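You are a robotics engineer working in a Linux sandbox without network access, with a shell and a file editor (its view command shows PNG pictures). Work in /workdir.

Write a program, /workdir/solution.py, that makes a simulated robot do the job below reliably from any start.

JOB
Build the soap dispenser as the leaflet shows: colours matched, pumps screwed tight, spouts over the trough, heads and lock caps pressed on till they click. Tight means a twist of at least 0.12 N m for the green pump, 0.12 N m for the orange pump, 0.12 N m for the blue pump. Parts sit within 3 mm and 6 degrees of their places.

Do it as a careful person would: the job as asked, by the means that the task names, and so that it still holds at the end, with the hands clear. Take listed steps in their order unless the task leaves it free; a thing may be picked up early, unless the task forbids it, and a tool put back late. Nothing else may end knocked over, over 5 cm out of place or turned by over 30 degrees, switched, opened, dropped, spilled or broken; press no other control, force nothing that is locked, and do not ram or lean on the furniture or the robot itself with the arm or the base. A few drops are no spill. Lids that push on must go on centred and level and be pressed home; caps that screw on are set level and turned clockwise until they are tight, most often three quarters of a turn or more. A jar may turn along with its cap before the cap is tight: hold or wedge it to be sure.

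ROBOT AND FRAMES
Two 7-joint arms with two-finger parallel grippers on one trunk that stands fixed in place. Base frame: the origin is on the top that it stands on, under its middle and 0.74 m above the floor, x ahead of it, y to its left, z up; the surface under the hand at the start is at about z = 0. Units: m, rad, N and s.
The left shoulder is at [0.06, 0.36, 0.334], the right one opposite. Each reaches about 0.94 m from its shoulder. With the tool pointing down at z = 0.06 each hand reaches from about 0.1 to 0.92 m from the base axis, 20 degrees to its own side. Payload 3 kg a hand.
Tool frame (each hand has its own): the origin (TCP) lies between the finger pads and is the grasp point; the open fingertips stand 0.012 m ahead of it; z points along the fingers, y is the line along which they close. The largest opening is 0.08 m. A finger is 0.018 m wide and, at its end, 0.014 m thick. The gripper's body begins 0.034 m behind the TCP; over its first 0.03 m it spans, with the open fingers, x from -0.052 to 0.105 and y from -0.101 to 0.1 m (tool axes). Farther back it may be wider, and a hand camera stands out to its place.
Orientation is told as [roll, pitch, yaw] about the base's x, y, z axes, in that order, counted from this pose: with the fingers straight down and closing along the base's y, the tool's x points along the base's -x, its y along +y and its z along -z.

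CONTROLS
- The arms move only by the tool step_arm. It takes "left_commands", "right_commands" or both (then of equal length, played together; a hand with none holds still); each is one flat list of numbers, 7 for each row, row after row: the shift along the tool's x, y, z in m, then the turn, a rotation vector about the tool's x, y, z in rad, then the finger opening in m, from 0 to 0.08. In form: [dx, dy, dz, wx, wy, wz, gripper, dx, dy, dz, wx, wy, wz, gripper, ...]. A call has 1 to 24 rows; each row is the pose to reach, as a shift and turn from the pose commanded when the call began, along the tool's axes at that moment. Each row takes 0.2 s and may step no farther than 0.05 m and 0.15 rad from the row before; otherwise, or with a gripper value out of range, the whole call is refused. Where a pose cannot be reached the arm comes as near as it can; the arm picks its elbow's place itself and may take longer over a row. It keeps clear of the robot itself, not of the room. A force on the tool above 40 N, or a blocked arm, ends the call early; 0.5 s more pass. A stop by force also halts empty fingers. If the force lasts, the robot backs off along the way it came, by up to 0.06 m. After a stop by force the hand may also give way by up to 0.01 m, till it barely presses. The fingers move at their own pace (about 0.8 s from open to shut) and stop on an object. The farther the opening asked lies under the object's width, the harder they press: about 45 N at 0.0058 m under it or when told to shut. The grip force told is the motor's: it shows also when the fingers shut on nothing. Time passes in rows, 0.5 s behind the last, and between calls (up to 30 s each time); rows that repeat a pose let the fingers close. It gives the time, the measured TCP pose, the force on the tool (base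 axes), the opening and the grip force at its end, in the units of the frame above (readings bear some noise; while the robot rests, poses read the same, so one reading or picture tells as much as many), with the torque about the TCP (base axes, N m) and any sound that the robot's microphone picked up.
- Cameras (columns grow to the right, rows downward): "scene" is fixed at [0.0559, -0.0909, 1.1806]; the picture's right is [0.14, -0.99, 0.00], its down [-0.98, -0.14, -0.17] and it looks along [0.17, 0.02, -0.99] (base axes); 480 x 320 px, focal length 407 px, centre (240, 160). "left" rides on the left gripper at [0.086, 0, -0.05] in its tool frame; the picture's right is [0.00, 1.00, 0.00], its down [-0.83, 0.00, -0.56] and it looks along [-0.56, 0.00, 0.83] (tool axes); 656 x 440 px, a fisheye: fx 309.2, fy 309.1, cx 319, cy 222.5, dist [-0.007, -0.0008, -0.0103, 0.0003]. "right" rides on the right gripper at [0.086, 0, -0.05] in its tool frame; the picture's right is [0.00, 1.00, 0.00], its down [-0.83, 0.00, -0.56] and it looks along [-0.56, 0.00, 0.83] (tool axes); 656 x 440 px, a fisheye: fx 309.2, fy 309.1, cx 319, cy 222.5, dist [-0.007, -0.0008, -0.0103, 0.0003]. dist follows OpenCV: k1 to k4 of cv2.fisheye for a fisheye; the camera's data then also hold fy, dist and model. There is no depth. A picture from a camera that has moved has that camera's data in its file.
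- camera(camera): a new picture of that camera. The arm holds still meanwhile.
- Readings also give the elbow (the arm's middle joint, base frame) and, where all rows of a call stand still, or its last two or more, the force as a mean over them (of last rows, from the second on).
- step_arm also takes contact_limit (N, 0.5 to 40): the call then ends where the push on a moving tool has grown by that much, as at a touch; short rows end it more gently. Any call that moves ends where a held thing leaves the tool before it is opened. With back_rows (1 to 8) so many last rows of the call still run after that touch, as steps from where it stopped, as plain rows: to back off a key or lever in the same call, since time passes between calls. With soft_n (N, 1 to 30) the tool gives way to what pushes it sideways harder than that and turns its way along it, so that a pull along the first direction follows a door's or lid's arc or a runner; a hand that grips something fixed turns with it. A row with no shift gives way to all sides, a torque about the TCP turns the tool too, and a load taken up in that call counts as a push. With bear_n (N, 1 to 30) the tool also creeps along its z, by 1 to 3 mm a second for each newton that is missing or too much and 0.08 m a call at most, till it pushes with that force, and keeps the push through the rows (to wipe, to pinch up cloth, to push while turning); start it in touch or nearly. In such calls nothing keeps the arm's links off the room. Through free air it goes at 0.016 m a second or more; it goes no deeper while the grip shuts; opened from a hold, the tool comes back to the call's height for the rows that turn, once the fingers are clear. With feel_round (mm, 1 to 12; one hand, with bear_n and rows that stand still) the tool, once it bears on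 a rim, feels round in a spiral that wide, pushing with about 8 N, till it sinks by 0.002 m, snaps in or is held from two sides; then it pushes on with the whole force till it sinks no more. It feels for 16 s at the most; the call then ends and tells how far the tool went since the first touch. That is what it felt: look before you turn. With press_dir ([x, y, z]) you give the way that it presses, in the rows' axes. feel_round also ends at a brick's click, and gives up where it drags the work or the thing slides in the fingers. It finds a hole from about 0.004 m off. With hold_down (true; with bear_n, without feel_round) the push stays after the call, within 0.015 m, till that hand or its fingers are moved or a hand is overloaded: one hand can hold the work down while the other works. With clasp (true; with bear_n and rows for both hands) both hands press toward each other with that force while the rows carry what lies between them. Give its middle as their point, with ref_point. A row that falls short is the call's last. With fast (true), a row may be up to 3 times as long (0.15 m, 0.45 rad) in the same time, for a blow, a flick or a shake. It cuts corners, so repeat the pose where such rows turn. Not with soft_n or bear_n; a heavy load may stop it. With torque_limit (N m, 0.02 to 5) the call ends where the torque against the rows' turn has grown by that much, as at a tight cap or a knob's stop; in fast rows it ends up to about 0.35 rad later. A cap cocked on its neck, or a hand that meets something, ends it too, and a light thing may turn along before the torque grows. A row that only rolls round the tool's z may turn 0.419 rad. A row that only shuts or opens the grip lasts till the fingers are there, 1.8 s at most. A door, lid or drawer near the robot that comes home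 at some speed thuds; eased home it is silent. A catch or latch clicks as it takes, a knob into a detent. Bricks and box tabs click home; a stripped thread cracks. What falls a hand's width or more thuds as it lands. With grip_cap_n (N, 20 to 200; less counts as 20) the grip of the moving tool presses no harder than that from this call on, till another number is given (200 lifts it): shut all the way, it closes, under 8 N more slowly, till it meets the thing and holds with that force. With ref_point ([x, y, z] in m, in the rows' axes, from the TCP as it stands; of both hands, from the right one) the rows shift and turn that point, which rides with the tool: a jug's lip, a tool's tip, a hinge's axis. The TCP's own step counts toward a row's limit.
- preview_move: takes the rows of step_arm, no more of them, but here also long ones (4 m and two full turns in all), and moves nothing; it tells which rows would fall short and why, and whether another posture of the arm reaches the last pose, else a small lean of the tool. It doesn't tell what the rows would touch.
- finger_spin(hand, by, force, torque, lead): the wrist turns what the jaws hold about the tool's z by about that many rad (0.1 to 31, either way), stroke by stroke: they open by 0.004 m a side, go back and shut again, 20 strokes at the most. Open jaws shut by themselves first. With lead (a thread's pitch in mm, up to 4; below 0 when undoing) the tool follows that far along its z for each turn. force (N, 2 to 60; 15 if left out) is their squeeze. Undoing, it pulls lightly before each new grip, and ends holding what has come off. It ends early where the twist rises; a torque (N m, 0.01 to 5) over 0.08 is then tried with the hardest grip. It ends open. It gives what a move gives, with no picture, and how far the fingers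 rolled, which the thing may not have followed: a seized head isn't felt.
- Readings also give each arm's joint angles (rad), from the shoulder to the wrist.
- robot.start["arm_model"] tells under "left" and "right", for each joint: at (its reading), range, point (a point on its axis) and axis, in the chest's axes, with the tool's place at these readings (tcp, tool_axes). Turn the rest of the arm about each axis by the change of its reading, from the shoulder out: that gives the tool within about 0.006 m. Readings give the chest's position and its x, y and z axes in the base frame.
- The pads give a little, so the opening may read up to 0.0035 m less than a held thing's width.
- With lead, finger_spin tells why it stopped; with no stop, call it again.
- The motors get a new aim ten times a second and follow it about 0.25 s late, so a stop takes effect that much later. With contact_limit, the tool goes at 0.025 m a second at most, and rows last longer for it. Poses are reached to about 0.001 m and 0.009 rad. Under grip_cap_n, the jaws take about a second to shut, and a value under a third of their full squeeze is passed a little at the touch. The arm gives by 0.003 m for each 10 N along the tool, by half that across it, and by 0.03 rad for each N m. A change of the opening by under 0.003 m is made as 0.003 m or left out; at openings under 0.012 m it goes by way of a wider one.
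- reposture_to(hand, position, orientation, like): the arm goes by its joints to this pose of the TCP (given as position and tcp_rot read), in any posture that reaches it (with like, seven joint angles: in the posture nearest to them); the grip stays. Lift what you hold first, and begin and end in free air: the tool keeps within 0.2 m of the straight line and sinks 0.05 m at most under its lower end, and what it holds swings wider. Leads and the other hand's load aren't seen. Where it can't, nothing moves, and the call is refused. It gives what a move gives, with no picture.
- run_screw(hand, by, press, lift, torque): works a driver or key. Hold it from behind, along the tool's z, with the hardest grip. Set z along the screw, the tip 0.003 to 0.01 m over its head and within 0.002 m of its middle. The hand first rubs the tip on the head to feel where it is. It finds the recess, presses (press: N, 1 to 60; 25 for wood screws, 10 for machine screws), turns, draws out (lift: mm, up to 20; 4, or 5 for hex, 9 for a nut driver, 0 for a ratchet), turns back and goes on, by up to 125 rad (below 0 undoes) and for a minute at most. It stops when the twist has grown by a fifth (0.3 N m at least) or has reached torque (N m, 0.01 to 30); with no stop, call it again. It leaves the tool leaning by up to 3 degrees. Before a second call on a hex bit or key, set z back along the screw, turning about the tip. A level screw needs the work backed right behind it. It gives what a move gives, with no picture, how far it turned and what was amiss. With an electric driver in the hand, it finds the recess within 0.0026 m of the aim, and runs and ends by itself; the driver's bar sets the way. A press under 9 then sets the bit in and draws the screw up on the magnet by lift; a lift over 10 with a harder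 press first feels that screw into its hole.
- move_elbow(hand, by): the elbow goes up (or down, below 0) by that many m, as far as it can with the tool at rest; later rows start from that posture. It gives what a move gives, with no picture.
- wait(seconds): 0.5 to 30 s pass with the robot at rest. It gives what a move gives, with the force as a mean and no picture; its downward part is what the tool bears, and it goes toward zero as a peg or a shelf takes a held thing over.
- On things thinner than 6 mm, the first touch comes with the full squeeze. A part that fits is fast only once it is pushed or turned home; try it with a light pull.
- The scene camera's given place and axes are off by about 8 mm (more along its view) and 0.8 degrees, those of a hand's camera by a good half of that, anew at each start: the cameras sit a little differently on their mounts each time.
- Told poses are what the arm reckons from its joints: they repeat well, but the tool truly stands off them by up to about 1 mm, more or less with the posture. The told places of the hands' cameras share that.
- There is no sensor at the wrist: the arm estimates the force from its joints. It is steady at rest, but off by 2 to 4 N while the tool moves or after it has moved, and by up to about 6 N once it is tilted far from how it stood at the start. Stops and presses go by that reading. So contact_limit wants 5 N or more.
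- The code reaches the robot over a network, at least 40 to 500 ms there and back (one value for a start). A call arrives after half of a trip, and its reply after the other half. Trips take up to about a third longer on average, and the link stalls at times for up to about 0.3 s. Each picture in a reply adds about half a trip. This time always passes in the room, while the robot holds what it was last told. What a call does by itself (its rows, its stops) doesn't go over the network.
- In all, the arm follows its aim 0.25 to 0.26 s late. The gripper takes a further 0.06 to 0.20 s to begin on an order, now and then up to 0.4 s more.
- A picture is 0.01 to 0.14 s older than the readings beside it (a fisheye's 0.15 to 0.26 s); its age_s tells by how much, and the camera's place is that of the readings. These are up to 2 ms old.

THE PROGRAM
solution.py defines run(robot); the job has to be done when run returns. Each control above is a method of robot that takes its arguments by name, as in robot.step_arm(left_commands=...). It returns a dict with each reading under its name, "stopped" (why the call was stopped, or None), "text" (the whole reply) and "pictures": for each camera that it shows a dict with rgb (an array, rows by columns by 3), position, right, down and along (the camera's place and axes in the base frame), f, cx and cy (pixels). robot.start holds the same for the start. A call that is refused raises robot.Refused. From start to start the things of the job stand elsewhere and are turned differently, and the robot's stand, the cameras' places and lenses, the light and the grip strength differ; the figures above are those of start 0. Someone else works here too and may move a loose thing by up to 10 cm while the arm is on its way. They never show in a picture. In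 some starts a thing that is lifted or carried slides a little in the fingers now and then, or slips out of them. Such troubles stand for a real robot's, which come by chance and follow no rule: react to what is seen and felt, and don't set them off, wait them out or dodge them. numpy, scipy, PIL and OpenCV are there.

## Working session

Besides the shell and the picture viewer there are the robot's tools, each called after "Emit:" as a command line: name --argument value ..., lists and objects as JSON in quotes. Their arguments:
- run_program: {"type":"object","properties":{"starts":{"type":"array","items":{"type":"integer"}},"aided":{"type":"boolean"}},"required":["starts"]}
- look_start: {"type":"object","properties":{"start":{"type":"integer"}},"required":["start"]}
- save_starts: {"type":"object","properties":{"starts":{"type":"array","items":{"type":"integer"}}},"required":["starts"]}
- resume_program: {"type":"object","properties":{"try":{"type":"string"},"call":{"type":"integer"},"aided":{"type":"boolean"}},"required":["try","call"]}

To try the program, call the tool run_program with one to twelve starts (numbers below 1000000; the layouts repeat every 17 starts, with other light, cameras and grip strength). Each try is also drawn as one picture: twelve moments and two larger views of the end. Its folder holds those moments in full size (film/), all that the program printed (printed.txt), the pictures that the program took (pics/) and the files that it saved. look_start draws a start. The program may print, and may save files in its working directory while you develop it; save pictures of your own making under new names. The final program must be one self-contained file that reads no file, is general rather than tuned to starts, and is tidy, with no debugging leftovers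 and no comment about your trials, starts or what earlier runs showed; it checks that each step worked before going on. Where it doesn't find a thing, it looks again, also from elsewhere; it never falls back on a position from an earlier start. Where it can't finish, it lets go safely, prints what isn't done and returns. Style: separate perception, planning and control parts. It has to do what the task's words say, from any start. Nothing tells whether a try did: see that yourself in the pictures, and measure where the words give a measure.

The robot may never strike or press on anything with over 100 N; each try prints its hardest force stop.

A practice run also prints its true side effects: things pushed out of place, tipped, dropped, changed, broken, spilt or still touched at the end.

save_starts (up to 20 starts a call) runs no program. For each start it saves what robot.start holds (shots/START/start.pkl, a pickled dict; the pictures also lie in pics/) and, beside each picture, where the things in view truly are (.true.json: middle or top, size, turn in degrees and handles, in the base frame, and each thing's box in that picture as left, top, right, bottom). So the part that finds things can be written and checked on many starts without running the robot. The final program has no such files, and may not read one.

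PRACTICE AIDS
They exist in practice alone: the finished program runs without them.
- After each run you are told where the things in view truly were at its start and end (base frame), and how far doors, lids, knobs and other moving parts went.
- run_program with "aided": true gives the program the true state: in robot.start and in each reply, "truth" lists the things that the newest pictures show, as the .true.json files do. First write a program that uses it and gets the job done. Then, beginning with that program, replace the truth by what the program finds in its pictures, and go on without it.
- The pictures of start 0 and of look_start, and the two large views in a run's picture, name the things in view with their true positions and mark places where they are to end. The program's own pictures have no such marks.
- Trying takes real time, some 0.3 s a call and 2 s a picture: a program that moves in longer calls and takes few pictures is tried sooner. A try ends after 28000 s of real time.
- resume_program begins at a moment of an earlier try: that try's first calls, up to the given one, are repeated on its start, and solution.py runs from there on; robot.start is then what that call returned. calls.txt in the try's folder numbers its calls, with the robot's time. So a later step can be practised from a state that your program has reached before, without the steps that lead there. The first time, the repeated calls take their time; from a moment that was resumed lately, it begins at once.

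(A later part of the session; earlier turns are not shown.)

```bash
cd /workdir && cat src/d_kit.py
```

```text
# ======================================================================================
# The kit: shapes, grips and seats
# ======================================================================================

FINGER_AHEAD = 0.012
FINGER_HALF_WIDTH = 0.009
WIDEST = 0.08
TILTS = np.radians([0, 12, -12, 24, -24, 36, -36, 47, -47])
ROUGH = 4.0

GRIPPER_BODY = Boxes.spanning(MM * np.array([
    ((-22, 22), (-103, 102), (-110, -34)), ((-32, 32), (-45, 45), (-126, -90)), ((-52, -20), (-17, 17), (-80, -45)),
    ((20, 85), (-8, 8), (-95, -62)), ((-22, 22), (-90, -40), (-145, -100))]))
CAMERA_BODY = Boxes.spanning(MM * np.array([((-26, 8.6), (-17, 17), (-25.5, -2))])).at(pose((0.086, 0, -0.05), (0, -0.594, 0)))
PALM = Boxes.joined([GRIPPER_BODY, CAMERA_BODY])


def fingers(opening):
    """Boxes round the two fingers in the tool's frame, from the tips to the knuckles."""
    steps = ((9, 0, 14.5, -7, 12), (10, 0, 20, -16, -7), (11, 0, 27, -34, -16))
    return Boxes.spanning([((-half * MM, half * MM), (side * (opening / 2 + inner * MM), side * (opening / 2 + outer * MM)),
                            (back * MM, front * MM)) for side in (-1, 1) for half, inner, outer, back, front in steps])


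@dataclass(eq=False)
class Grip:
    """A way to hold a part."""
    tool: np.ndarray    # the tool's pose in the part's frame
    width: float        # between the pads
    cost: float
    drag: float         # the hand comes down that far to one side, and the closing fingers draw the part over

    @property
    def rough(self):
        """Good enough to bring the part out into the open, but not to fit it."""
        return self.cost >= ROUGH

    @property
    def open(self):
        return min(WIDEST, max(self.width + 2 * abs(self.drag) + 0.01, 0.014))


def grips(tips, width, yaws, cost=0.0, xs=(0,), y=0.0, drags=(0,)):
    """Grips from above at each tilt, with the lowest corner of the fingers at the height tips. In mm and degrees."""
    def height(tilt):
        return tips * MM + FINGER_AHEAD * math.cos(tilt) + FINGER_HALF_WIDTH * abs(math.sin(tilt))

    return [Grip(planar(x * MM, y * MM, height(tilt), math.radians(yaw)) @ TOOL_DOWN @ pose(turn=(0, tilt, 0)),
                 width * MM, cost + 1.5 * abs(tilt), drag * MM) for x in xs for drag in drags for yaw in yaws for tilt in TILTS]


def edge_grips(cost, *leans):
    """Grips across the short edges of a plate that may lie flat; each by its tilt and by its height on the plate."""
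    tools = [planar(0, 0, height * MM, math.pi / 2) @ TOOL_DOWN @ pose(turn=(0, math.radians(tilt), 0)) for tilt, height in leans]
    reaches = [FINGER_AHEAD * abs(tool[1, 2]) + FINGER_HALF_WIDTH * abs(tool[1, 0]) for tool in tools]
    return [Grip(shifted(tool, (0, np.sign(tool[1, 2]) * (MM - reach), 0)), 44 * MM, cost, 0.0) for tool, reach in zip(tools, reaches)]


@dataclass(eq=False)
class Kind:
    """What is known of a kind of thing beforehand."""
    name: str
    shape: Shape
    turns: int = 2           # it looks the same after this share of a full turn
    grips: tuple = ()
    entry: float = 0.0       # how far it goes down into or over its seat
    proud: float = 0.0       # how far it stands over its seat before it is pressed or screwed home
    fall: float = 0.0        # how far over its seat it may be let go
    give: tuple = (0, 0, 3)  # how it may move between the fingers, as for spread
    lift: float = 0.004      # how far it has to rise to come free of where it is kept
    level: float = 0.0       # height in mm at which its outline from above is sought
    sure: float = 0.45       # support from which its fit is believed
    matte: bool = True       # its upward faces are brighter than its walls
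    tint: str = "grey"       # of a thing without a colour of its own
    rests: tuple = (np.eye(4),)   # ways in which it may rest, over a point of the table
    twins: tuple = (0.0,)    # turns after which its outline from above may be mistaken for itself

    @property
    def symmetries(self):
        return [planar(yaw=2 * math.pi * step / self.turns) for step in range(self.turns)]


BAYS = dict(zip(COLOURS, (-66, 0, 66)))
POSTS = (-113, 113)
DECK, FLOOR, POCKET_Y, SLOT_Y, RECESS_Y = 8.5, 10.2, 26.8, -9.5, -36.6
SHOULDER, BAR_THICKNESS = 82.3, 6.0
ROUND = 24
CLUTTER = 0.11      # height of the things that anybody may have moved


def resting(height, roll=0):
    return pose((0, 0, height * MM), (math.radians(roll), 0, 0))


def stand_shape():
    shape = Shape(4.0).box(0, 0, 0, DECK, 253, 121.2).frame(0, RECESS_Y, DECK, 13.9, 193.2, 34.6, 2.2)
    for x in BAYS.values():
        shape.frame(x, POCKET_Y, DECK, 29.6, 47.6, 47.6, 3.1).frame(x, SLOT_Y, DECK, 19.5, 45.5, 5, 3.3)
    for x in POSTS:
        shape.cylinder(x, POCKET_Y, DECK, 106.6, 3.6, foot=False, plain=True)
    return shape


def bar_shape():
    shape = Shape(3.0).box(0, 0, 0, 6.7, 248.4, 46.3)
    for x, radius in [(x, 12.9) for x in BAYS.values()] + [(x, 4.4) for x in POSTS]:
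        shape.hole(x, 0, -50, 6.7, radius)
    return shape


STAND = Kind("stand", stand_shape(), turns=1, level=6, twins=(0, math.pi))
FLAT = resting(2, 90)
RIGHTING = edge_grips(ROUGH, (57, 24.5), (-39, 28.5))     # they take a flat plate and leave it standing
PLATE = Kind("name plate", Shape(1.5).box(0, 0, 0.3, 32.3, 43.4, 4), entry=0.0107, fall=0.004, give=(3, 0, 4, 0, 5), lift=0.008,
             level=27, rests=(resting(0), FLAT),
             grips=grips(17.5, 4, [0]) + grips(22.8, 4, [0], 0.8) + grips(17.5, 4, [0], 1, xs=(-14, 14)) + grips(22.8, 44, [90], 2)
             + RIGHTING + edge_grips(ROUGH + 2, (90, 16), (-90, 16), (72, 14), (-72, 14)))
TROUGH = Kind("trough", Shape(3.0).frame(0, 0, 0, 16.9, 184.6, 26.5, 2.85).solid(0, 0, 0, 2, 185, 27), entry=0.005,
              give=(3, 0, 4, 0, 4, 0.3), level=9,
              grips=grips(5.2, 2.7, [0, 180], y=-14.65) + grips(5.2, 2.7, [0, 180], 1, xs=(-45, 45), y=-14.65)
              + grips(5.2, 2.7, [90], 2, xs=(-93.65, 93.65)) + grips(3, 32, [0], ROUGH, xs=(0, -45, 45, -80, 80)))
BOTTLE = Kind("bottle", Shape().box(0, 0, 0.7, 81.5, 44.6, 44.6).cylinder(0, 0, 81.5, 102, 11.6).hole(0, 0, 10, 102, 8.7),
              turns=4, entry=0.0208, level=42, twins=(0, 0.5, -0.5),
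              grips=grips(70, 46, [0]) + grips(85, 23.2, [0, 22, 45, 68], ROUGH))
BAR = Kind("lock bar", bar_shape(), entry=0.0202, fall=0.0065, give=(3, 0, 4, 0, 5, 0.3), level=3, rests=(resting(0), resting(12)),
           grips=grips(-5, 46, [0]) + grips(1, 46, [0], 0.8) + grips(-4, 46, [0], ROUGH, xs=(0, -45, 45), drags=(0, -13, 13))
           + grips(1, 46, [0], ROUGH + 1, xs=(0, -45, 45), drags=(0, -13, 13)))
CAP = Kind("lock cap", Shape(1.2).cylinder(0, 0, 0, 15.4, 9.45).cylinder(0, 0, 15.4, 19.1, 6.6, foot=False, plain=True),
           turns=ROUND, entry=0.0105, proud=0.002, level=18, sure=0.6, matte=False,
           grips=grips(3, 19, [0]) + grips(8, 19, [0], ROUGH) + grips(6, 19, [0], ROUGH + 0.5, drags=(-25, 25)))
PUMP = Kind("pump", Shape(1.5).cylinder(0, 0, 0, 19, 16).cylinder(0, 0, 19, 25, 7.3)
            .cylinder(0, 0, 25, 36.5, 3.5, plain=True).cylinder(0, 0, -66, 0, 2.6, plain=True),
            turns=ROUND, entry=0.08, proud=0.0065, lift=0.068, level=9, rests=(resting(90),), grips=grips(3, 32, [0]))
HEAD = Kind("pump head", Shape(1.5).cylinder(0, 0, 0, 14, 10.3).cylinder(0, 0, 14, 19.5, 11.5)
            .box(0, -30.5, 13.2, 19.3, 6.6, 41), turns=1, entry=0.0115, proud=0.005, give=(0, 0, 2, 0, 0, 6), lift=0.01, level=15,
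            rests=(resting(0), resting(8), resting(7.5, 22)),
            grips=grips(3, 23, [90, -90]) + grips(9, 23, [90, -90], 0.6) + grips(6, 23, [65, 115, -65, -115], 1.2)
            + grips(9, 62.5, [0, 180], ROUGH, y=-19.75) + grips(9, 6.6, [90, -90], ROUGH + 0.5, y=-30)
            + grips(6, 23, [90, -90], ROUGH + 0.5, drags=(-23, 23)))

HOLDER_SLOTS = [planar(x, 0, 0.006) for x in (-0.07, 0, 0.07)]
HOLDER = Kind("plate holder", Shape(3.0).box(0, 0, 0, 13, 201, 40), level=9, tint="wood")
RACK = Kind("pump rack", Shape(3.0).box(0, 0, 82, 90, 210, 52).box(0, 0, 0, 7, 210, 72)
            .solid(-101, 0, 7, 82, 8, 52).solid(101, 0, 7, 82, 8, 52), level=45, tint="wood")
CRADLE = Kind("bar rest", Shape().solid(0, 0, 0, 6, 200, 30).solid(-93, 0, 0, 12, 14, 72).solid(93, 0, 0, 12, 14, 72))
BOARD = Kind("head board", Shape(3.0).box(0, 0, 0, 8, 200, 40).solid(-70, 0, 8, 16, 6, 6).solid(0, 0, 8, 16, 6, 6)
             .solid(70, 0, 8, 16, 6, 6), level=6, tint="wood")
LEAFLET = Kind("leaflet", Shape(8.0).box(0, 153, -1, 0, 420, 306).solid(0, 158, -100, -8, 410, 286), turns=1, matte=False,
               rests=(resting(0, 62),))


@dataclass(eq=False)
class Thing:
    """One thing on the table, what it rests on, and for a part of the kit its seat in the stand's frame."""
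    kind: Kind
    colour: str = ""
    seat: np.ndarray = None
    pose: np.ndarray = None
    on: "Thing" = None
    in_hand: bool = False
    askew: bool = False                         # it has fallen, and may lie any way
    fast: bool = False                          # pressed home or screwed tight
    failed: set = field(default_factory=set)    # the hands and grips with which it could not be taken

    def __str__(self):
        return f"{self.colour} {self.kind.name}".strip()

    @property
    def seated(self):
        return self.on is not None and self.on.kind is STAND

    @property
    def tint(self):
        return self.colour or self.kind.tint

    @property
    def loose(self):
        return self.pose is not None and not self.seated and not self.in_hand

    @property
    def done(self):
        return self.seated and (self.fast or not self.kind.proud)

    @property
    def hull(self):
        return self.kind.shape.hull.at(self.pose)


def alike(part, place):
    return [place @ turn for turn in part.kind.symmetries]


def kit():
    """The parts in the leaflet's order."""
    def part(kind, x, y, z, colour=""):
        return Thing(kind, colour, planar(x * MM, y * MM, z * MM))

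    def one_in_each_bay(kind, y, z):
        return [part(kind, x, y, z, colour) for colour, x in BAYS.items()]

    bar_top = FLOOR + SHOULDER + BAR_THICKNESS
    return (one_in_each_bay(PLATE, SLOT_Y, FLOOR) + [part(TROUGH, 0, RECESS_Y, FLOOR)]
            + one_in_each_bay(BOTTLE, POCKET_Y, FLOOR) + [part(BAR, 0, POCKET_Y, FLOOR + SHOULDER)]
            + [part(CAP, x, POCKET_Y, bar_top + 0.3) for x in POSTS]
            + one_in_each_bay(PUMP, POCKET_Y, bar_top + 1.8) + one_in_each_bay(HEAD, POCKET_Y, bar_top + 28.5))


class World:
    """Everything that is known about the table, the things on it and the two arms."""

    def __init__(self):
        self.parts = kit()
        self.fixtures = [Thing(kind) for kind in (STAND, LEAFLET, RACK, HOLDER, BOARD, CRADLE)]
        self.stand, self.leaflet, self.rack, self.holder, self.board, self.cradle = self.fixtures
        self.table = None
        self.room = None
        self.postures = {}

    @property
    def things(self):
        return [thing for thing in self.fixtures + self.parts if thing.pose is not None and not thing.in_hand]

    def besides(self, *things):
        return [thing for thing in self.things if thing not in things]

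    @property
    def seated(self):
        return [part for part in self.parts if part.seated]

    def of_kind(self, kind):
        return [thing for thing in self.fixtures + self.parts if thing.kind is kind]

    def part(self, kind, colour=""):
        return next(part for part in self.of_kind(kind) if part.colour == colour)

    def goal(self, part, like=None):
        """The part's pose in its seat; of those that look the same, the one nearest to the given pose."""
        goals = alike(part, self.stand.pose @ part.seat)
        return goals[0] if like is None else min(goals, key=lambda goal: angle_between(goal, like))

    def move(self, thing, place):
        """Moves a thing, and with it whatever rests on it."""
        for rider in self.parts:
            if rider.on is thing and thing.pose is not None:
                rider.pose = place @ inverse(thing.pose) @ rider.pose
        thing.pose = place
```

```bash
cd /workdir && cat src/e_view.py
```

```text
# ======================================================================================
# Perception: pictures and the fit of shapes to their edges
# ======================================================================================

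# Logarithms of red and of blue over green, counted from those of the table top.
TINTS = {"table": (0, 0), "green": (-0.22, -0.35), "orange": (0.52, -0.66), "blue": (-0.34, 0.4),
         "wood": (0.26, -0.16), "grey": (0.11, 0.09)}
CLASSES = [*TINTS, "glare", "known"]


def likeness(tints, name):
    """From 0 to 1: how much nearer the tints lie to the named one than to any other."""
    away = {key: np.hypot(tints[..., 0] - red, tints[..., 1] - blue) for key, (red, blue) in TINTS.items()}
    own = away.pop(name)
    other = np.min(list(away.values()), 0)
    return np.clip(0.5 + (other - own) / (other + own), 0, 1)


@dataclass
class Camera:
    """What is learnt about a hand camera: its pose in the tool's frame and the tint in which it shows the table."""
    mount: np.ndarray
    table_tint: np.ndarray


class View:
    """One picture of a hand camera, with the state of the robot and the boxes round its load at that moment."""

    def __init__(self, picture, tool, opening, camera, balls, load=None):
        self.size = np.array(picture["rgb"].shape[1::-1])
        self.focal = np.array([picture["f"], picture.get("fy", picture["f"])])
        self.centre = np.array([picture["cx"], picture["cy"]])
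        self.distortion = picture["dist"]
        self.tool, self.camera, self.balls = tool, camera, balls
        self.hand = Boxes.joined([fingers(opening).grown(1.5 * MM), PALM[:1]])
        self.loaded_hand = Boxes.joined([self.hand, load.grown(MM)]) if load else self.hand
        rgb = picture["rgb"].astype(np.float32) + 4
        self.image = cv2.GaussianBlur(16 * np.sqrt(rgb), (0, 0), 0.6)
        logs = np.log(cv2.GaussianBlur(rgb, (0, 0), 0.8))
        self.raw_tint = logs[..., ::2] - logs[..., 1:2]
        usual = cv2.medianBlur(cv2.cvtColor(picture["rgb"], cv2.COLOR_RGB2GRAY), 71)
        usual = np.log(np.maximum(usual, np.percentile(usual, 75), dtype=np.float32) + 4)
        self.glare = np.clip((logs[..., 1] - usual - 0.15) / 0.15, 0, 1)

    @property
    def pose(self):
        return self.tool @ self.camera.mount

    def likeness(self, pixels, name):
        """From 0 to 1: how well the pixels agree with a colour. Glare washes out any colour."""
        return np.maximum(likeness(sample(self.raw_tint, pixels) - self.camera.table_tint, name), 0.6 * sample(self.glare, pixels))

    def pixels(self, rays):
        """Where directions in the camera's frame lie in the fisheye picture."""
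        radius = np.hypot(rays[..., 0], rays[..., 1]) + 1e-12
        angle = np.arctan2(radius, rays[..., 2])
        bent = angle * np.polyval([*self.distortion[::-1], 1], np.minimum(angle, 1.3) ** 2)
        return rays[..., :2] * (bent / radius)[..., None] * self.focal + self.centre

    def project(self, points):
        return self.pixels(apply(inverse(self.pose), points))

    def within(self, pixels, border=4):
        return ((np.linalg.norm(pixels - self.centre, axis=-1) < 1.03 * self.focal[0] - border)
                & np.all((pixels > border) & (pixels < self.size - 1 - border), -1))

    def hidden(self, points, scenery=(), of_load=False):
        """Which points lie behind the robot or behind one of the things."""
        eye = self.pose[:3, 3]
        rays, depth = unit(points - eye), np.linalg.norm(points - eye, axis=1)
        near, far, _ = (self.hand if of_load else self.loaded_hand).at(self.tool).depths(eye, rays)
        hidden = np.any((near < far) & (near > 0) & (near < depth), 0)
        centres, radii = self.balls[:, :3] - eye, self.balls[:, 3]
        along = rays @ centres.T
        hidden |= np.any((along > radii) & (along < depth[:, None]) & (np.sum(centres ** 2, 1) - along ** 2 < radii ** 2), 1)
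        for thing in scenery:
            near, far, _ = thing.kind.shape.outline.at(thing.pose).depths(eye, rays)
            crossing = np.flatnonzero((near[0] < np.minimum(far[0], depth)) & ~hidden)
            if len(crossing):
                local = inverse(thing.pose)
                first = thing.kind.shape.cast(apply(local, eye), rays[crossing] @ local[:3, :3].T)[0]
                hidden[crossing] = first < depth[crossing] - 1.5 * MM
        return hidden

    def clear(self):
        """Mask of the pixels that show the room and not the robot or the rim of the lens."""
        pixels = 4.0 * np.stack(np.meshgrid(*map(np.arange, self.size // 4)), -1) + 1.5
        bent = (pixels - self.centre) / self.focal
        angle = np.linalg.norm(bent, axis=-1, keepdims=True)
        rays = np.concatenate([unit(bent) * np.sin(angle), np.cos(angle)], -1)
        clear = self.within(pixels) & ~self.hidden(apply(self.pose, 3 * rays.reshape(-1, 3))).reshape(pixels.shape[:2])
        return cv2.resize(ndimage.binary_erosion(clear).astype(np.float32), tuple(self.size))

    def classes(self):
        """Each clear pixel's share in each of the tints, from 0 to 255."""
        tints = self.raw_tint - self.camera.table_tint
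        shares = {name: likeness(tints, name) for name in TINTS}
        shares["glare"] = shares["table"] * self.glare
        shares["table"] -= shares["glare"]
        shares["known"] = np.zeros_like(self.glare)
        shares = np.stack([shares[name] for name in CLASSES], -1)
        return (255 * self.clear[..., None] * shares / shares.sum(-1, keepdims=True)).astype(np.uint8)


def sample(image, pixels):
    flat = pixels.reshape(-1, 2).astype(np.float32)
    rows = np.resize(flat, (len(flat) // 1024 + 1, 1024, 2))
    values = cv2.remap(image, rows, None, cv2.INTER_LINEAR).reshape((-1,) + image.shape[2:])
    return values[:len(flat)].reshape(pixels.shape[:-1] + image.shape[2:])


class EdgeScan:
    """The picture's contrast across each visible edge point of a thing, over a range of pixels to both sides."""

    STEP = 0.5
    FAINT = 1.5

    def __init__(self, thing, place, view, scenery, reach):
        self.view = view
        shape, pixel = thing.kind.shape, 1 / view.focal[0]
        to_camera = inverse(view.pose) @ place
        eye = inverse(to_camera)[:3, 3]
        points, tangents = shape.edges(eye)
        depth, rays = np.linalg.norm(points - eye, axis=1), unit(points - eye)
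        across = np.cross(rays, tangents)
        shown = (np.linalg.norm(across, axis=1) > 0.25) & view.within(view.pixels(apply(to_camera, points)))
        across = unit(across)
        depths, upward, coloured = np.swapaxes([shape.cast(eye, rays + side * pixel * across) for side in (1, -1)], 0, 1)
        outline = np.isinf(depths).any(0)
        beyond = np.minimum(depths, 9) - depth
        slant = 2 * MM + 0.012 * np.sqrt(depth)
        shown &= (beyond.min(0) > -slant) & (np.abs(beyond).min(0) < slant)
        shown &= (upward[0] != upward[1]) | (coloured[0] != coloured[1]) | (np.abs(beyond[0] - beyond[1]) > slant)
        for side in (-1, 1):
            beside = points[shown] + side * 2 * pixel * (across * depth[:, None])[shown]
            shown[shown] = ~view.hidden(apply(place, beside), scenery, thing.in_hand)
        brighter = np.where(upward[0] != upward[1], upward[0] - upward[1], np.sign(beyond[1] - beyond[0]) * upward[0])
        brighter = (brighter * thing.kind.matte * ~outline * coloured.all(0))[shown, None]

        self.points = apply(place, points[shown])
        self.pull = (across / (depth * pixel)[:, None])[shown] @ place[:3, :3].T
        steps = np.arange(-math.ceil(reach) - 3, math.ceil(reach) + 3.1, self.STEP)
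        self.offsets = steps[4:-4]
        rays, across = (vectors[shown] @ to_camera[:3, :3].T for vectors in (rays, across))
        lines = rays[:, None] + pixel * steps[:, None] * across[:, None]
        along = pixel * np.cross(across, rays)[:, None]
        profile = np.mean([sample(view.image, view.pixels(lines + shift * along)) for shift in (-1.5, 0, 1.5)], 0)
        slope = profile[:, 5:-3] - profile[:, 3:-5]
        self.contrast = np.where(brighter != 0, np.maximum(0, slope.sum(2) * brighter / math.sqrt(3)),
                                 np.linalg.norm(slope, axis=2))
        self.trust = np.ones_like(self.contrast)
        if thing.colour:
            alike = view.likeness(view.pixels(lines), thing.colour)
            for seen, wanted in zip((alike[:, 8:], alike[:, :-8]), coloured[:, shown, None]):
                self.trust *= np.where(wanted, 0.05 + 0.95 * seen, 1 - 0.8 * seen)

    def jacobian(self, pivot):
        """Pixels that each edge point moves across its edge for a small shift and turn in the pivot's frame."""
        points, pull = apply(inverse(pivot), self.points), self.pull @ pivot[:3, :3]
        return np.c_[pull, np.cross(points, pull)]

    def score(self, moves, blur):
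        """Contrast under the edges for each column of moves."""
        soft = self.trust * np.sqrt(np.maximum(self.contrast - self.FAINT, 0))
        soft = ndimage.gaussian_filter1d(soft, blur / self.STEP, axis=1)
        index = np.clip(np.round((moves - self.offsets[0]) / self.STEP).astype(int), 0, len(self.offsets) - 1)
        return np.take_along_axis(soft, index, 1).sum(0)

    def peaks(self, expected, window):
        """Offset of the likeliest edge near the expected one at each point, and its weight."""
        before, here, after = self.contrast[:, :-2], self.contrast[:, 1:-1], self.contrast[:, 2:]
        nearness = np.exp(-0.5 * ((self.offsets[1:-1] - expected[:, None]) / window) ** 2)
        merit = (here >= after) & (here > before) & (here > self.FAINT)
        merit = merit * np.minimum(here, 15 + 0.2 * here) * nearness * self.trust[:, 1:-1]
        best, each = merit.argmax(1), np.arange(len(merit))
        a, b, c = before[each, best], here[each, best], after[each, best]
        offset = self.offsets[1 + best] + 0.5 * self.STEP * (a - c) / np.minimum(a - 2 * b + c, -1e-6)
        return offset, np.minimum(b / 8, 1) * self.trust[each, 1 + best] * (merit[each, best] > 0)


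@dataclass
class Fit:
    pose: np.ndarray
    support: float   # share of the visible edge points that lie on an edge of the pictures
    count: int       # number of visible edge points

    @property
    def weight(self):
        """The support, less where it rests on few points."""
        return self.support * self.count / (self.count + 25)


def settle(scans, jacobian, move, drift, window):
    """Robust least squares for the move (in units of its spread) that lays the edges on those of the pictures."""
    cuts = np.cumsum([len(scan.points) for scan in scans])[:-1]
    found = [scan.peaks(expected, window) for scan, expected in zip(scans, np.split(jacobian @ move, cuts))]
    offsets, strength = (np.concatenate(column) for column in zip(*found))
    for _ in range(6):
        weights = strength / (1 + ((offsets - jacobian @ move) / (0.15 + 0.25 * window)) ** 2)
        weighted = jacobian.T * weights
        move = np.linalg.solve(weighted @ jacobian + np.eye(len(move)), weighted @ offsets - drift)
    return move, (strength > 0.15) & (np.abs(offsets - jacobian @ move) < 0.9)


def search(scans, jacobians, reach):
    """The move (in units of its spread) with the most contrast under the edges: at random, then axis by axis."""
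    def best_of(moves, blur):
        scores = sum(scan.score(jacobian @ moves, max(0.7, blur)) for scan, jacobian in zip(scans, jacobians))
        return moves[:, np.argmax(scores - 0.15 * np.sum(moves ** 2, 0))]

    trials = np.c_[np.zeros(6), np.random.default_rng(0).normal(size=(6, 1200))]
    move = best_of(trials, reach / 15)
    move = best_of(move[:, None] + 0.3 * trials, reach / 40)
    for axis in (0, 1, 2, 3, 4, 5) * 2:
        moves = np.tile(move[:, None], 122)
        moves[axis, 1:] = np.linspace(-3, 3, 121)
        move = best_of(moves, 0.7)
    return move


def support_of(agreed, pulls):
    """The share of edge points that agree, where those that fix the thing lengthwise count as much as those across."""
    weights = unit(pulls)[:, :2] ** 2
    shares = (agreed @ weights + 3 * agreed.mean()) / (weights.sum(0) + 3)
    return float(np.sqrt(shares.prod()))


def scan_group(thing, place, riders, views, scenery, reach):
    """Edge scans of a thing at the place and of the things that ride on it."""
    group = [replace(thing, pose=place)] + [replace(rider, pose=place @ inverse(thing.pose) @ rider.pose) for rider in riders]
    return [EdgeScan(member, member.pose, view, [other for other in [*scenery, *group] if other is not member], reach)
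            for member in group for view in views]


def fit(thing, guess, views, play, scenery=(), pivot=None, riders=()):
    """Pose of a thing near the guess that best explains the views. The play is told in the pivot's frame."""
    pivot = guess if pivot is None else pivot
    drift, place = np.zeros(6), guess
    for stage, window in enumerate((2.0, 1.6, 1.1)):
        scans = scan_group(thing, place, riders, views, scenery, 4)
        jacobians = [scan.jacobian(pivot) * play for scan in scans]
        jacobian, move = np.vstack(jacobians), np.zeros(6)
        if len(jacobian) < 12:
            return Fit(guess, 0.0, 0)
        reach = min(60, 2.8 * np.linalg.norm(jacobian, axis=1).max())
        if stage == 0 and reach > 4:
            scans = scan_group(thing, place, riders, views, scenery, reach)
            move = search(scans, jacobians, reach)
        move, agreed = settle(scans, jacobian, move, drift, window)
        drift += move
        place = pivot @ pose(*np.split(drift * play, 2)) @ inverse(pivot) @ guess
    return Fit(place, support_of(agreed, np.vstack([scan.pull for scan in scans]) @ pivot[:3, :3]), len(agreed))


def calibrate(thing, guess, views, scenery):
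    """The true mount of the views' camera, found together with the pose of a thing that they all show."""
    camera = views[0].camera
    play = np.r_[spread(6, 6, 1.5, 0.3, 0.3, 2), spread(5, 5, 10, 0.7, 0.7, 0.7)]
    told, drift, place = camera.mount, np.zeros(12), guess
    alone = [fit(thing, guess, [view], spread(6, 6, 7, 0.7, 0.7, 1.5), scenery) for view in views]
    for stage, window in enumerate((3.0, 2.2, 1.6, 1.1, 1.1)):
        scans = [EdgeScan(thing, place, view, scenery, 30 if stage == 0 else 5) for view in views]
        jacobians = [np.c_[scan.jacobian(guess), -scan.jacobian(scan.view.pose)] * play for scan in scans]
        jacobian, move = np.vstack(jacobians), np.zeros(12)
        if stage == 0:
            steps = [inverse(guess) @ found.pose for found in alone]
            seen = np.concatenate([scan.jacobian(guess) @ np.r_[step[:3, 3], turn_of(step)] for scan, step in zip(scans, steps)])
            for _ in range(8):
                weighted = jacobian.T / (1 + (seen - jacobian @ move) ** 2)
                move = np.linalg.solve(weighted @ jacobian + np.eye(12), weighted @ seen)
        move, agreed = settle(scans, jacobian, move, drift, window)
        drift += move
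        steps = np.split(drift * play, 4)
        place = guess @ pose(*steps[:2])
        camera.mount = told @ pose(*steps[2:])
    mount, camera.mount = camera.mount, told
    return Fit(place, float(agreed.mean()), len(agreed)), mount
```

```bash
cd /workdir && cat src/f_find.py
```

```text
# ======================================================================================
# Perception: finding things on the table
# ======================================================================================

LIKELY = 0.38   # support from which a thing counts as being where it was thought to be


def table_tint(views):
    """The commonest tint that the views show on the table in front of the robot."""
    points = np.stack(np.meshgrid(np.arange(0.1, 0.6, 0.004), np.arange(-0.45, 0.45, 0.004), [0.0]), -1).reshape(-1, 3)
    tints = np.vstack([sample(view.raw_tint, pixels)[sample(view.clear, pixels) > 0.99]
                       for view in views for pixels in [view.project(points)]])
    tint = np.median(tints, 0)
    for radius in (0.1, 0.06, 0.04, 0.03, 0.03):
        tint = tints[np.linalg.norm(tints - tint, axis=1) < radius].mean(0)
    return tint


def top_heights(kind, place, cells):
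    """Height of a thing's top over each of the table's points; minus infinity beside the thing."""
    eye, local = np.r_[place[:2, 3], 50], inverse(place)
    rays = unit(np.c_[cells.reshape(-1, 2), np.zeros(cells.size // 2)] - eye)
    depths = kind.shape.cast(apply(local, eye), rays @ local[:3, :3].T)[0]
    return (eye[2] + depths * rays[:, 2]).reshape(cells.shape[:-1])


class Survey:
    """What several views show of a part of the table, laid on level planes and seen from above."""

    CELL = 2.5 * MM
    LAYER = 3 * MM

    def __init__(self, views, low=(-0.15, -0.95), high=(0.85, 1.05)):
        self.views = views
        self.classes = [view.classes() for view in views]
        self.cells = np.stack(np.meshgrid(*(np.arange(a, b, self.CELL) for a, b in zip(low, high)), indexing="ij"), -1)
        self.layers = {}
        self.known = []
        self.seated = []

    def erase(self, boxes, tints):
        """Takes out of the views what is explained by boxes with these tints."""
        corners = boxes.grown(2 * MM).corners()
        for view, classes in zip(self.views, self.classes):
            mask = np.zeros(classes.shape[:2], np.uint8)
            for box in corners:
                if view.within(view.project(box), -60).any():
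                    seams = view.project(np.linspace(box[:, None], box, 3).reshape(-1, 3))
                    cv2.fillConvexPoly(mask, cv2.convexHull(seams.round().astype(np.int32)), 1)
            mask = cv2.dilate(mask, np.ones((3, 3))) > 0
            erased = classes[mask] * np.isin(CLASSES, tints)
            classes[mask] -= erased
            classes[mask, -1] += erased.sum(1, dtype=np.uint8)
        self.layers.clear()

    def window(self, point, reach):
        """The part of the survey that lies round a point."""
        window = copy.copy(self)
        steps = np.arange(-reach, reach, self.CELL)
        window.cells, window.layers = point[:2] + np.stack(np.meshgrid(steps, steps, indexing="ij"), -1), {}
        return window

    def know(self, things):
        for thing in things:
            self.erase(thing.hull, [thing.tint, "grey", "glare"] + ["wood"] * (thing.tint == "orange"))
            self.known.append(thing)

    def layer(self, height):
        """For each tint, the share of the views that show it at each point of the plane. Near views count more."""
        height = round(height / self.LAYER) * self.LAYER
        if height not in self.layers:
            points = np.dstack([self.cells, np.full(self.cells.shape[:2], height)]).astype(np.float32)
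            shown = 0
            for view, classes in zip(self.views, self.classes):
                rays = apply(inverse(view.pose).astype(np.float32), points)
                pixels, weight = view.pixels(rays).astype(np.float32), np.sum(rays ** 2, -1, keepdims=True) ** -1.5
                shown += weight / 255 * cv2.remap(classes, pixels, None, cv2.INTER_LINEAR)
            self.layers[height] = dict(zip(CLASSES, np.moveaxis(shown / (shown[..., :-1].sum(-1, keepdims=True) + 0.3), -1, 0)))
        return self.layers[height]

    def table(self):
        """Where the table ends: its least and its greatest x and y."""
        shown = self.layer(0)["table"] > 0.6
        xs, ys = self.cells[:, 0, 0], self.cells[0, :, 1]
        ends = []
        for places, shares, low in ((xs, shown[:, abs(ys) < 0.5].mean(1), 0), (ys, shown[(xs > 0.1) & (xs < 0.7)].mean(0), -0.4)):
            bare = places[shares < 0.08]
            ends.append((bare[bare < low].max(initial=places[0]), bare[bare > 0.45].min(initial=places[-1])))
        return np.transpose(ends)

    def matches(self, thing, rest, count=2, yaws=None):
        """The poses at which the footprint of the thing, resting so, best matches its tint; each with its score."""
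        kind = thing.kind
        low, high = kind.shape.outline.at(rest).bounds()
        reach = math.hypot(*np.maximum(-low[0], high[0])[:2])
        half = math.ceil(reach / self.CELL) + 6
        steps = self.CELL * np.arange(-3 * half, 3 * half + 1) / 3
        tops = top_heights(kind, rest, np.stack(np.meshgrid(steps, steps, indexing="ij"), -1))
        level = apply(rest, (0, 0, kind.level * MM))[2]
        inside = (tops > -MM) & (tops < level + 65 * MM)
        away = ndimage.distance_transform_edt(~inside) * self.CELL / 3
        around = (away > 2 * MM) & (away < 11 * MM) & np.isinf(tops)
        template = cv2.blur(9 * (inside / inside.sum() - around / around.sum()), (3, 3))

        layer = self.layer(level)
        evidence = np.maximum(layer[thing.tint] + 0.7 * layer["glare"] - layer["table"], 0)
        if yaws is None:
            period = 2 * math.pi / kind.turns
            yaws = [0] if kind.turns == ROUND else np.arange(0, period, max(3 * MM / reach, 0.03))
        best, best_yaw = np.full(evidence.shape, -1.0, np.float32), np.zeros(evidence.shape)
        for yaw in yaws:
            turn = cv2.getRotationMatrix2D((3 * half, 3 * half), math.degrees(yaw), 1)
            scores = cv2.filter2D(evidence, -1, cv2.warpAffine(template, turn, template.shape)[::3, ::3],
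                                  borderType=cv2.BORDER_CONSTANT)
            best_yaw[scores > best] = yaw
            best = np.maximum(best, scores)
        peaks = np.argwhere((best == ndimage.maximum_filter(best, 9)) & (best > 0.08))
        peaks = sorted(map(tuple, peaks), key=lambda peak: -best[peak])[:count]
        return [(float(best[peak]), planar(*self.cells[peak], 0, best_yaw[peak]) @ rest) for peak in peaks]

    def shows(self, thing, place):
        """The share of the thing's tint along its middle line, were it at the place."""
        low, high = thing.kind.shape.outline.bounds()
        points = apply(place, np.linspace((0.8 * low[0, 0], 0, 0), (0.8 * high[0, 0], 0, 0), 12))
        layer = self.layer(place[2, 3] + thing.kind.level * MM)[thing.tint]
        return ndimage.map_coordinates(layer, ((points[:, :2] - self.cells[0, 0]) / self.CELL).T, order=1).mean()

    def nearest(self, place, count=4):
        """The views that show a place best."""
        point = apply(place, [(0, 0, 0.01)])
        views = [view for view in self.views if view.within(view.project(point))[0] and not view.hidden(point, self.known)[0]]
        return sorted(views, key=lambda view: distance(view.pose, place))[:count] or self.views[:1]

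    def fit(self, thing, place, shift=3):
        return fit_resting(thing, place, self.nearest(place), shift, self.known, self.seated if thing.kind is STAND else ())

    def find(self, thing):
        """The likeliest fit of the thing anywhere in the survey, or None."""
        matches = [match for rest in thing.kind.rests for match in self.matches(thing, rest, 5)]
        belief, best = 0.0, None
        for score, place in sorted(matches, key=lambda match: -match[0]):
            for twin in thing.kind.twins if 0.6 * math.sqrt(score) > belief else ():
                found = self.fit(thing, upright(place) @ planar(yaw=twin) @ inverse(upright(place)) @ place)
                if math.sqrt(score) * found.support ** 2 > belief:
                    belief, best = math.sqrt(score) * found.support ** 2, found
        return best

    def tumbled(self, thing):
        """The pose, turned any way, at which the thing is best filled with its tint. Sought by breeding random poses."""
        layers = [self.layer(height) for height in np.arange(0, CLUTTER + 0.03, self.LAYER)]
        volume = np.dstack([(layer[thing.tint] - layer["table"]) / (1 + layer["known"]) for layer in layers])
        origin, voxel = np.r_[self.cells[0, 0], 0], np.array([self.CELL, self.CELL, self.LAYER])
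        middle = thing.kind.shape.outline.poses[0]
        body = apply(inverse(middle), RANDOM.permutation(thing.kind.shape.points)[:90])
        body -= 1.5 * MM * np.sign(body)
        odds = np.maximum(volume, 0.001).ravel().astype(float) ** 4
        centres = origin + voxel * np.transpose(np.unravel_index(RANDOM.choice(len(odds), 12000, p=odds / odds.sum()), volume.shape))
        turns = (Rotation.from_rotvec(RANDOM.uniform(-math.pi, math.pi, (12000, 1)) * (0, 0, 1))
                 * Rotation.from_rotvec(RANDOM.normal(size=(12000, 3)) * RANDOM.uniform(0, 1, (12000, 1)) * (1.6, 0.6, 0)))
        for step in MM * np.array([8, 6, 5, 4, 3, 2, 1.5, 1, 0.7, 0]):
            points = centres[:, None] + body @ turns.as_matrix().swapaxes(1, 2)
            fill = ndimage.map_coordinates(volume, ((points - origin) / voxel).T, order=1, mode="nearest").mean(0)
            parents = np.repeat(np.argsort(50 * np.maximum(-points[..., 2].min(1), 0) - fill)[:150], 30)
            steps = step * RANDOM.normal(size=(len(parents), 6)) * RANDOM.uniform(0, 1, (len(parents), 1))
            centres = centres[parents] + steps[:, :3]
            turns = turns[parents] * Rotation.from_rotvec(steps[:, 3:] / levers(thing))
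        return pose(centres[0], turns[0].as_rotvec()) @ inverse(middle)

    def lettering(self, place):
        """How much whiter a plate at the place is where its lettering belongs than it would be upside down."""
        total = 0.0
        for view in self.nearest(place):
            face = math.copysign(2 * MM, apply(inverse(place), view.pose[:3, 3])[1])
            rows = [apply(place, np.linspace((-0.016, face, z), (0.016, face, z), 24)) for z in (0.0107, 0.0217)]
            tints = [sample(view.raw_tint, view.project(row)) - view.camera.table_tint - TINTS["grey"] for row in rows]
            shown = ~view.hidden(rows[0], self.known) & ~view.hidden(rows[1], self.known)
            total += np.sum((np.linalg.norm(tints[0], axis=1) - np.linalg.norm(tints[1], axis=1))[shown])
        return total


def upright(place):
    return planar(*place[:3, 3], yaw_of(place))


def levers(thing):
    """How far the thing reaches out from each of its three axes."""
    halves = thing.kind.shape.outline.halves[0]
    return np.maximum(np.roll(halves, 1), np.roll(halves, 2))


def turned_over(thing, place, turn):
    """The pose turned about the thing's middle."""
    middle = thing.kind.shape.outline.poses[0]
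    return place @ middle @ pose(turn=turn) @ inverse(middle)


def fit_resting(thing, place, views, shift, scenery, riders=()):
    """Fit of a thing that may be off by that many millimetres. Its height and tilt are known, unless it lies askew."""
    turns = np.degrees(shift * MM / levers(thing)) + 0.2
    if thing.askew:
        return fit(thing, place, views, spread(shift, shift, shift, *turns), scenery, place @ thing.kind.shape.outline.poses[0])
    yaw = 0 if thing.kind.turns == ROUND else turns.min()
    found = fit(thing, place, views, spread(shift, shift, 0.5, 0, 0, yaw), scenery, upright(place), riders)
    return replace(found, pose=raised(found.pose, place[2, 3] - found.pose[2, 3]))


def survey_of(world, views):
    """A survey of the table without the robot and the leaflet."""
    survey = Survey(views, world.table[0] + 0.025, world.table[1] - 0.025)
    survey.erase(ROBOT_FEET, ["grey", "glare"])
    survey.seated = world.seated
    if world.leaflet.pose is not None:
        survey.erase(world.leaflet.hull.grown(3 * MM), CLASSES[1:])
        survey.known.append(world.leaflet)
    return survey


def fit_leaflet(world, place, views):
    for shift in (10, 4):
        place = fit(world.leaflet, place, views, spread(shift, shift, 0.5, 0.3, 0.2, shift / 6), [], upright(place)).pose
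    return place


def find_leaflet(world, views):
    """The leaflet leans at the back of the table and faces the robot."""
    matches = survey_of(world, views).matches(world.leaflet, LEAFLET.rests[0], 1, np.radians(np.arange(-160, -20, 2)))
    return fit_leaflet(world, matches[0][1], views) if matches else None


def find_fallen(world, survey, part):
    """Where a part lies that has fallen: anywhere in one of its usual ways, or askew near the place where it fell."""
    tumbled = survey.window(part.pose[:3, 3], 0.12 + levers(part).max()).tumbled(part)
    guesses = [turned_over(part, tumbled, (quarter * math.pi / 2, 0, 0)) for quarter in range(4)] + [part.pose, world.goal(part)]
    rough = [survey.fit(part, guess, shift) for guess in guesses if guess[2, 2] > -0.3 for shift in (2, 5)]
    found = survey.fit(part, max(rough, key=lambda fitted: fitted.weight).pose, 1)
    plain = survey.find(replace(part, askew=False))
    if plain and plain.weight > found.weight - 0.07:
        found, part.askew = plain, False
    if part.kind is PLATE and survey.lettering(found.pose) < 0 and tilt_of(found.pose) > 0.2:
        found.pose = turned_over(part, found.pose, (0, math.pi, 0))
    return found


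def find_again(world, survey, thing):
    """Where a thing is now: at its last known place if the views bear that out, or else where it matches best."""
    if thing.askew:
        return find_fallen(world, survey, thing)
    if thing.kind is PLATE and world.holder.pose is not None:
        slot = max((world.holder.pose @ slot for slot in HOLDER_SLOTS), key=lambda slot: survey.shows(thing, slot))
        if survey.shows(thing, slot) > 0.3:
            return Fit(slot, 1.0, 0)
    if thing.kind is HOLDER and thing.pose is None:
        def plates_in(strip):
            return sum(survey.shows(plate, strip @ slot) for plate in world.of_kind(PLATE) for slot in HOLDER_SLOTS)

        strips = [place for _, place in survey.matches(thing, np.eye(4))]
        return survey.fit(thing, max(strips, key=plates_in)) if strips else None
    options = [] if thing.pose is None else [survey.fit(thing, thing.pose)]
    if not options or options[0].support < thing.kind.sure + 0.1:
        options.append(survey.find(thing))
    return max(filter(None, options), key=lambda found: found.support, default=None)


def sits(world, part, place):
    """Whether a part at the place is in its seat, if not yet pressed or screwed home."""
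    goal = raised(world.goal(part, place), part.kind.proud / 2)
    corners = part.kind.shape.outline.corners()[0]
    off = apply(place, corners) - apply(goal, corners)
    return math.hypot(*off.mean(0)[:2]) < 3 * MM and np.abs(off[:, 2]).max() < part.kind.proud / 2 + 2.8 * MM


def carrier_of(world, part):
    """The fixture on which a part rests, if any."""
    if world.stand.pose is not None and sits(world, part, part.pose):
        return world.stand
    carrier = {PLATE: world.holder, PUMP: world.rack, HEAD: world.board, BAR: world.cradle}.get(part.kind)
    if carrier and carrier.pose is not None and part.pose[2, 3] > 4 * MM:
        return carrier if carrier.kind.shape.outline.at(carrier.pose).gaps_to_points(part.pose[None, :3, 3]).min() < 5 * MM else None
    return None


def locate(world, views):
    """Finds all that is not seated, big things first. Returns the things about which the views leave doubt."""
    if world.leaflet.pose is not None:
        world.leaflet.pose = fit_leaflet(world, world.leaflet.pose, views)
    survey, doubtful = survey_of(world, views), []
    things = [thing for kind in (STAND, BAR, BOTTLE, PUMP, TROUGH, RACK, HOLDER, BOARD, PLATE, HEAD, CAP)
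              for thing in world.of_kind(kind) if not thing.seated and not thing.in_hand]
    for thing in sorted(things, key=lambda thing: thing.askew):
        found = find_again(world, survey, thing)
        if found is None or found.support < thing.kind.sure:
            doubtful.append(thing)
        if found:
            world.move(thing, found.pose)
            survey.know([thing] + survey.seated * (thing is world.stand))
    bar = world.part(BAR)
    if bar.loose and not bar.askew and bar.pose[2, 3] > 6 * MM:
        world.cradle.pose = planar(*bar.pose[:2, 3], 0, yaw_of(bar.pose))
    for part in world.parts:
        if part.loose:
            part.on = None if part in doubtful else carrier_of(world, part)
            if part.seated:
                part.pose, part.askew = world.goal(part, part.pose), False
    return doubtful


def relocate_stand(world, views):
    """Finds the stand near its last known place. Tells whether the views leave no doubt."""
    survey = survey_of(world, views).window(world.stand.pose[:3, 3], 0.28)
    survey.know(world.besides(world.stand, world.leaflet, *world.seated))
    found = find_again(world, survey, world.stand)
    if found.support > STAND.sure + 0.1:
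        world.move(world.stand, found.pose)
    return found.support > STAND.sure + 0.1


# ======================================================================================
# Perception: close looks while at work
# ======================================================================================

def confirm(world, thing, views, shift):
    """Corrects the pose of a thing that may be off by some millimetres. Tells whether the views show it there."""
    riders = world.seated if thing is world.stand else []
    found = fit_resting(thing, thing.pose, views, shift, world.besides(thing, *riders), riders)
    there = found.support > LIKELY and distance(found.pose, thing.pose) < 10 * MM
    if there:
        world.move(thing, found.pose)
    return there


def sighted(world, thing, views):
    """Like confirm, for a thing that was last seen from afar."""
    return confirm(world, thing, views, 3) and confirm(world, thing, views, 1)


def fit_in_hand(world, part, held, view):
    """The part's pose in the tool's frame: about where it was, unless the view clearly shows that it has slid."""
    pivot = upright(view.tool @ planar(yaw=math.pi / 2)) @ planar(yaw=math.pi / 2)
    place, give, blur = view.tool @ held, spread(*part.kind.give), spread(0.5, 0.4, 0.4, 0.4, 0.6, 0.6)
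    steady, slid = (fit(part, place, [view], play, world.things, pivot) for play in (blur, np.maximum(blur, give)))
    scan = EdgeScan(part, steady.pose, view, world.things, 2)
    moves = np.sum(scan.pull * (apply(slid.pose @ inverse(steady.pose), scan.points) - scan.points), 1)
    found = slid if slid.support > steady.support + 0.08 and np.sum(np.abs(moves) > 3) > 2 else steady
    move = inverse(pivot) @ found.pose @ inverse(place) @ pivot
    move = pose(*np.split(np.r_[move[:3, 3], turn_of(move)] * (give > 0), 2))
    return replace(found, pose=inverse(view.tool) @ pivot @ move @ inverse(pivot) @ place)


def fit_in_seat(world, part, view):
    """Where the view shows a part that should be in its seat, or None."""
    tilts = np.degrees(1.5 * MM / levers(part))
    found = fit(part, raised(part.pose, part.kind.proud / 2), [view], spread(0.7, 0.7, 2.5, *tilts[:2], 0.3), world.besides(part))
    return found.pose if found.support > LIKELY and sits(world, part, found.pose) else None
```

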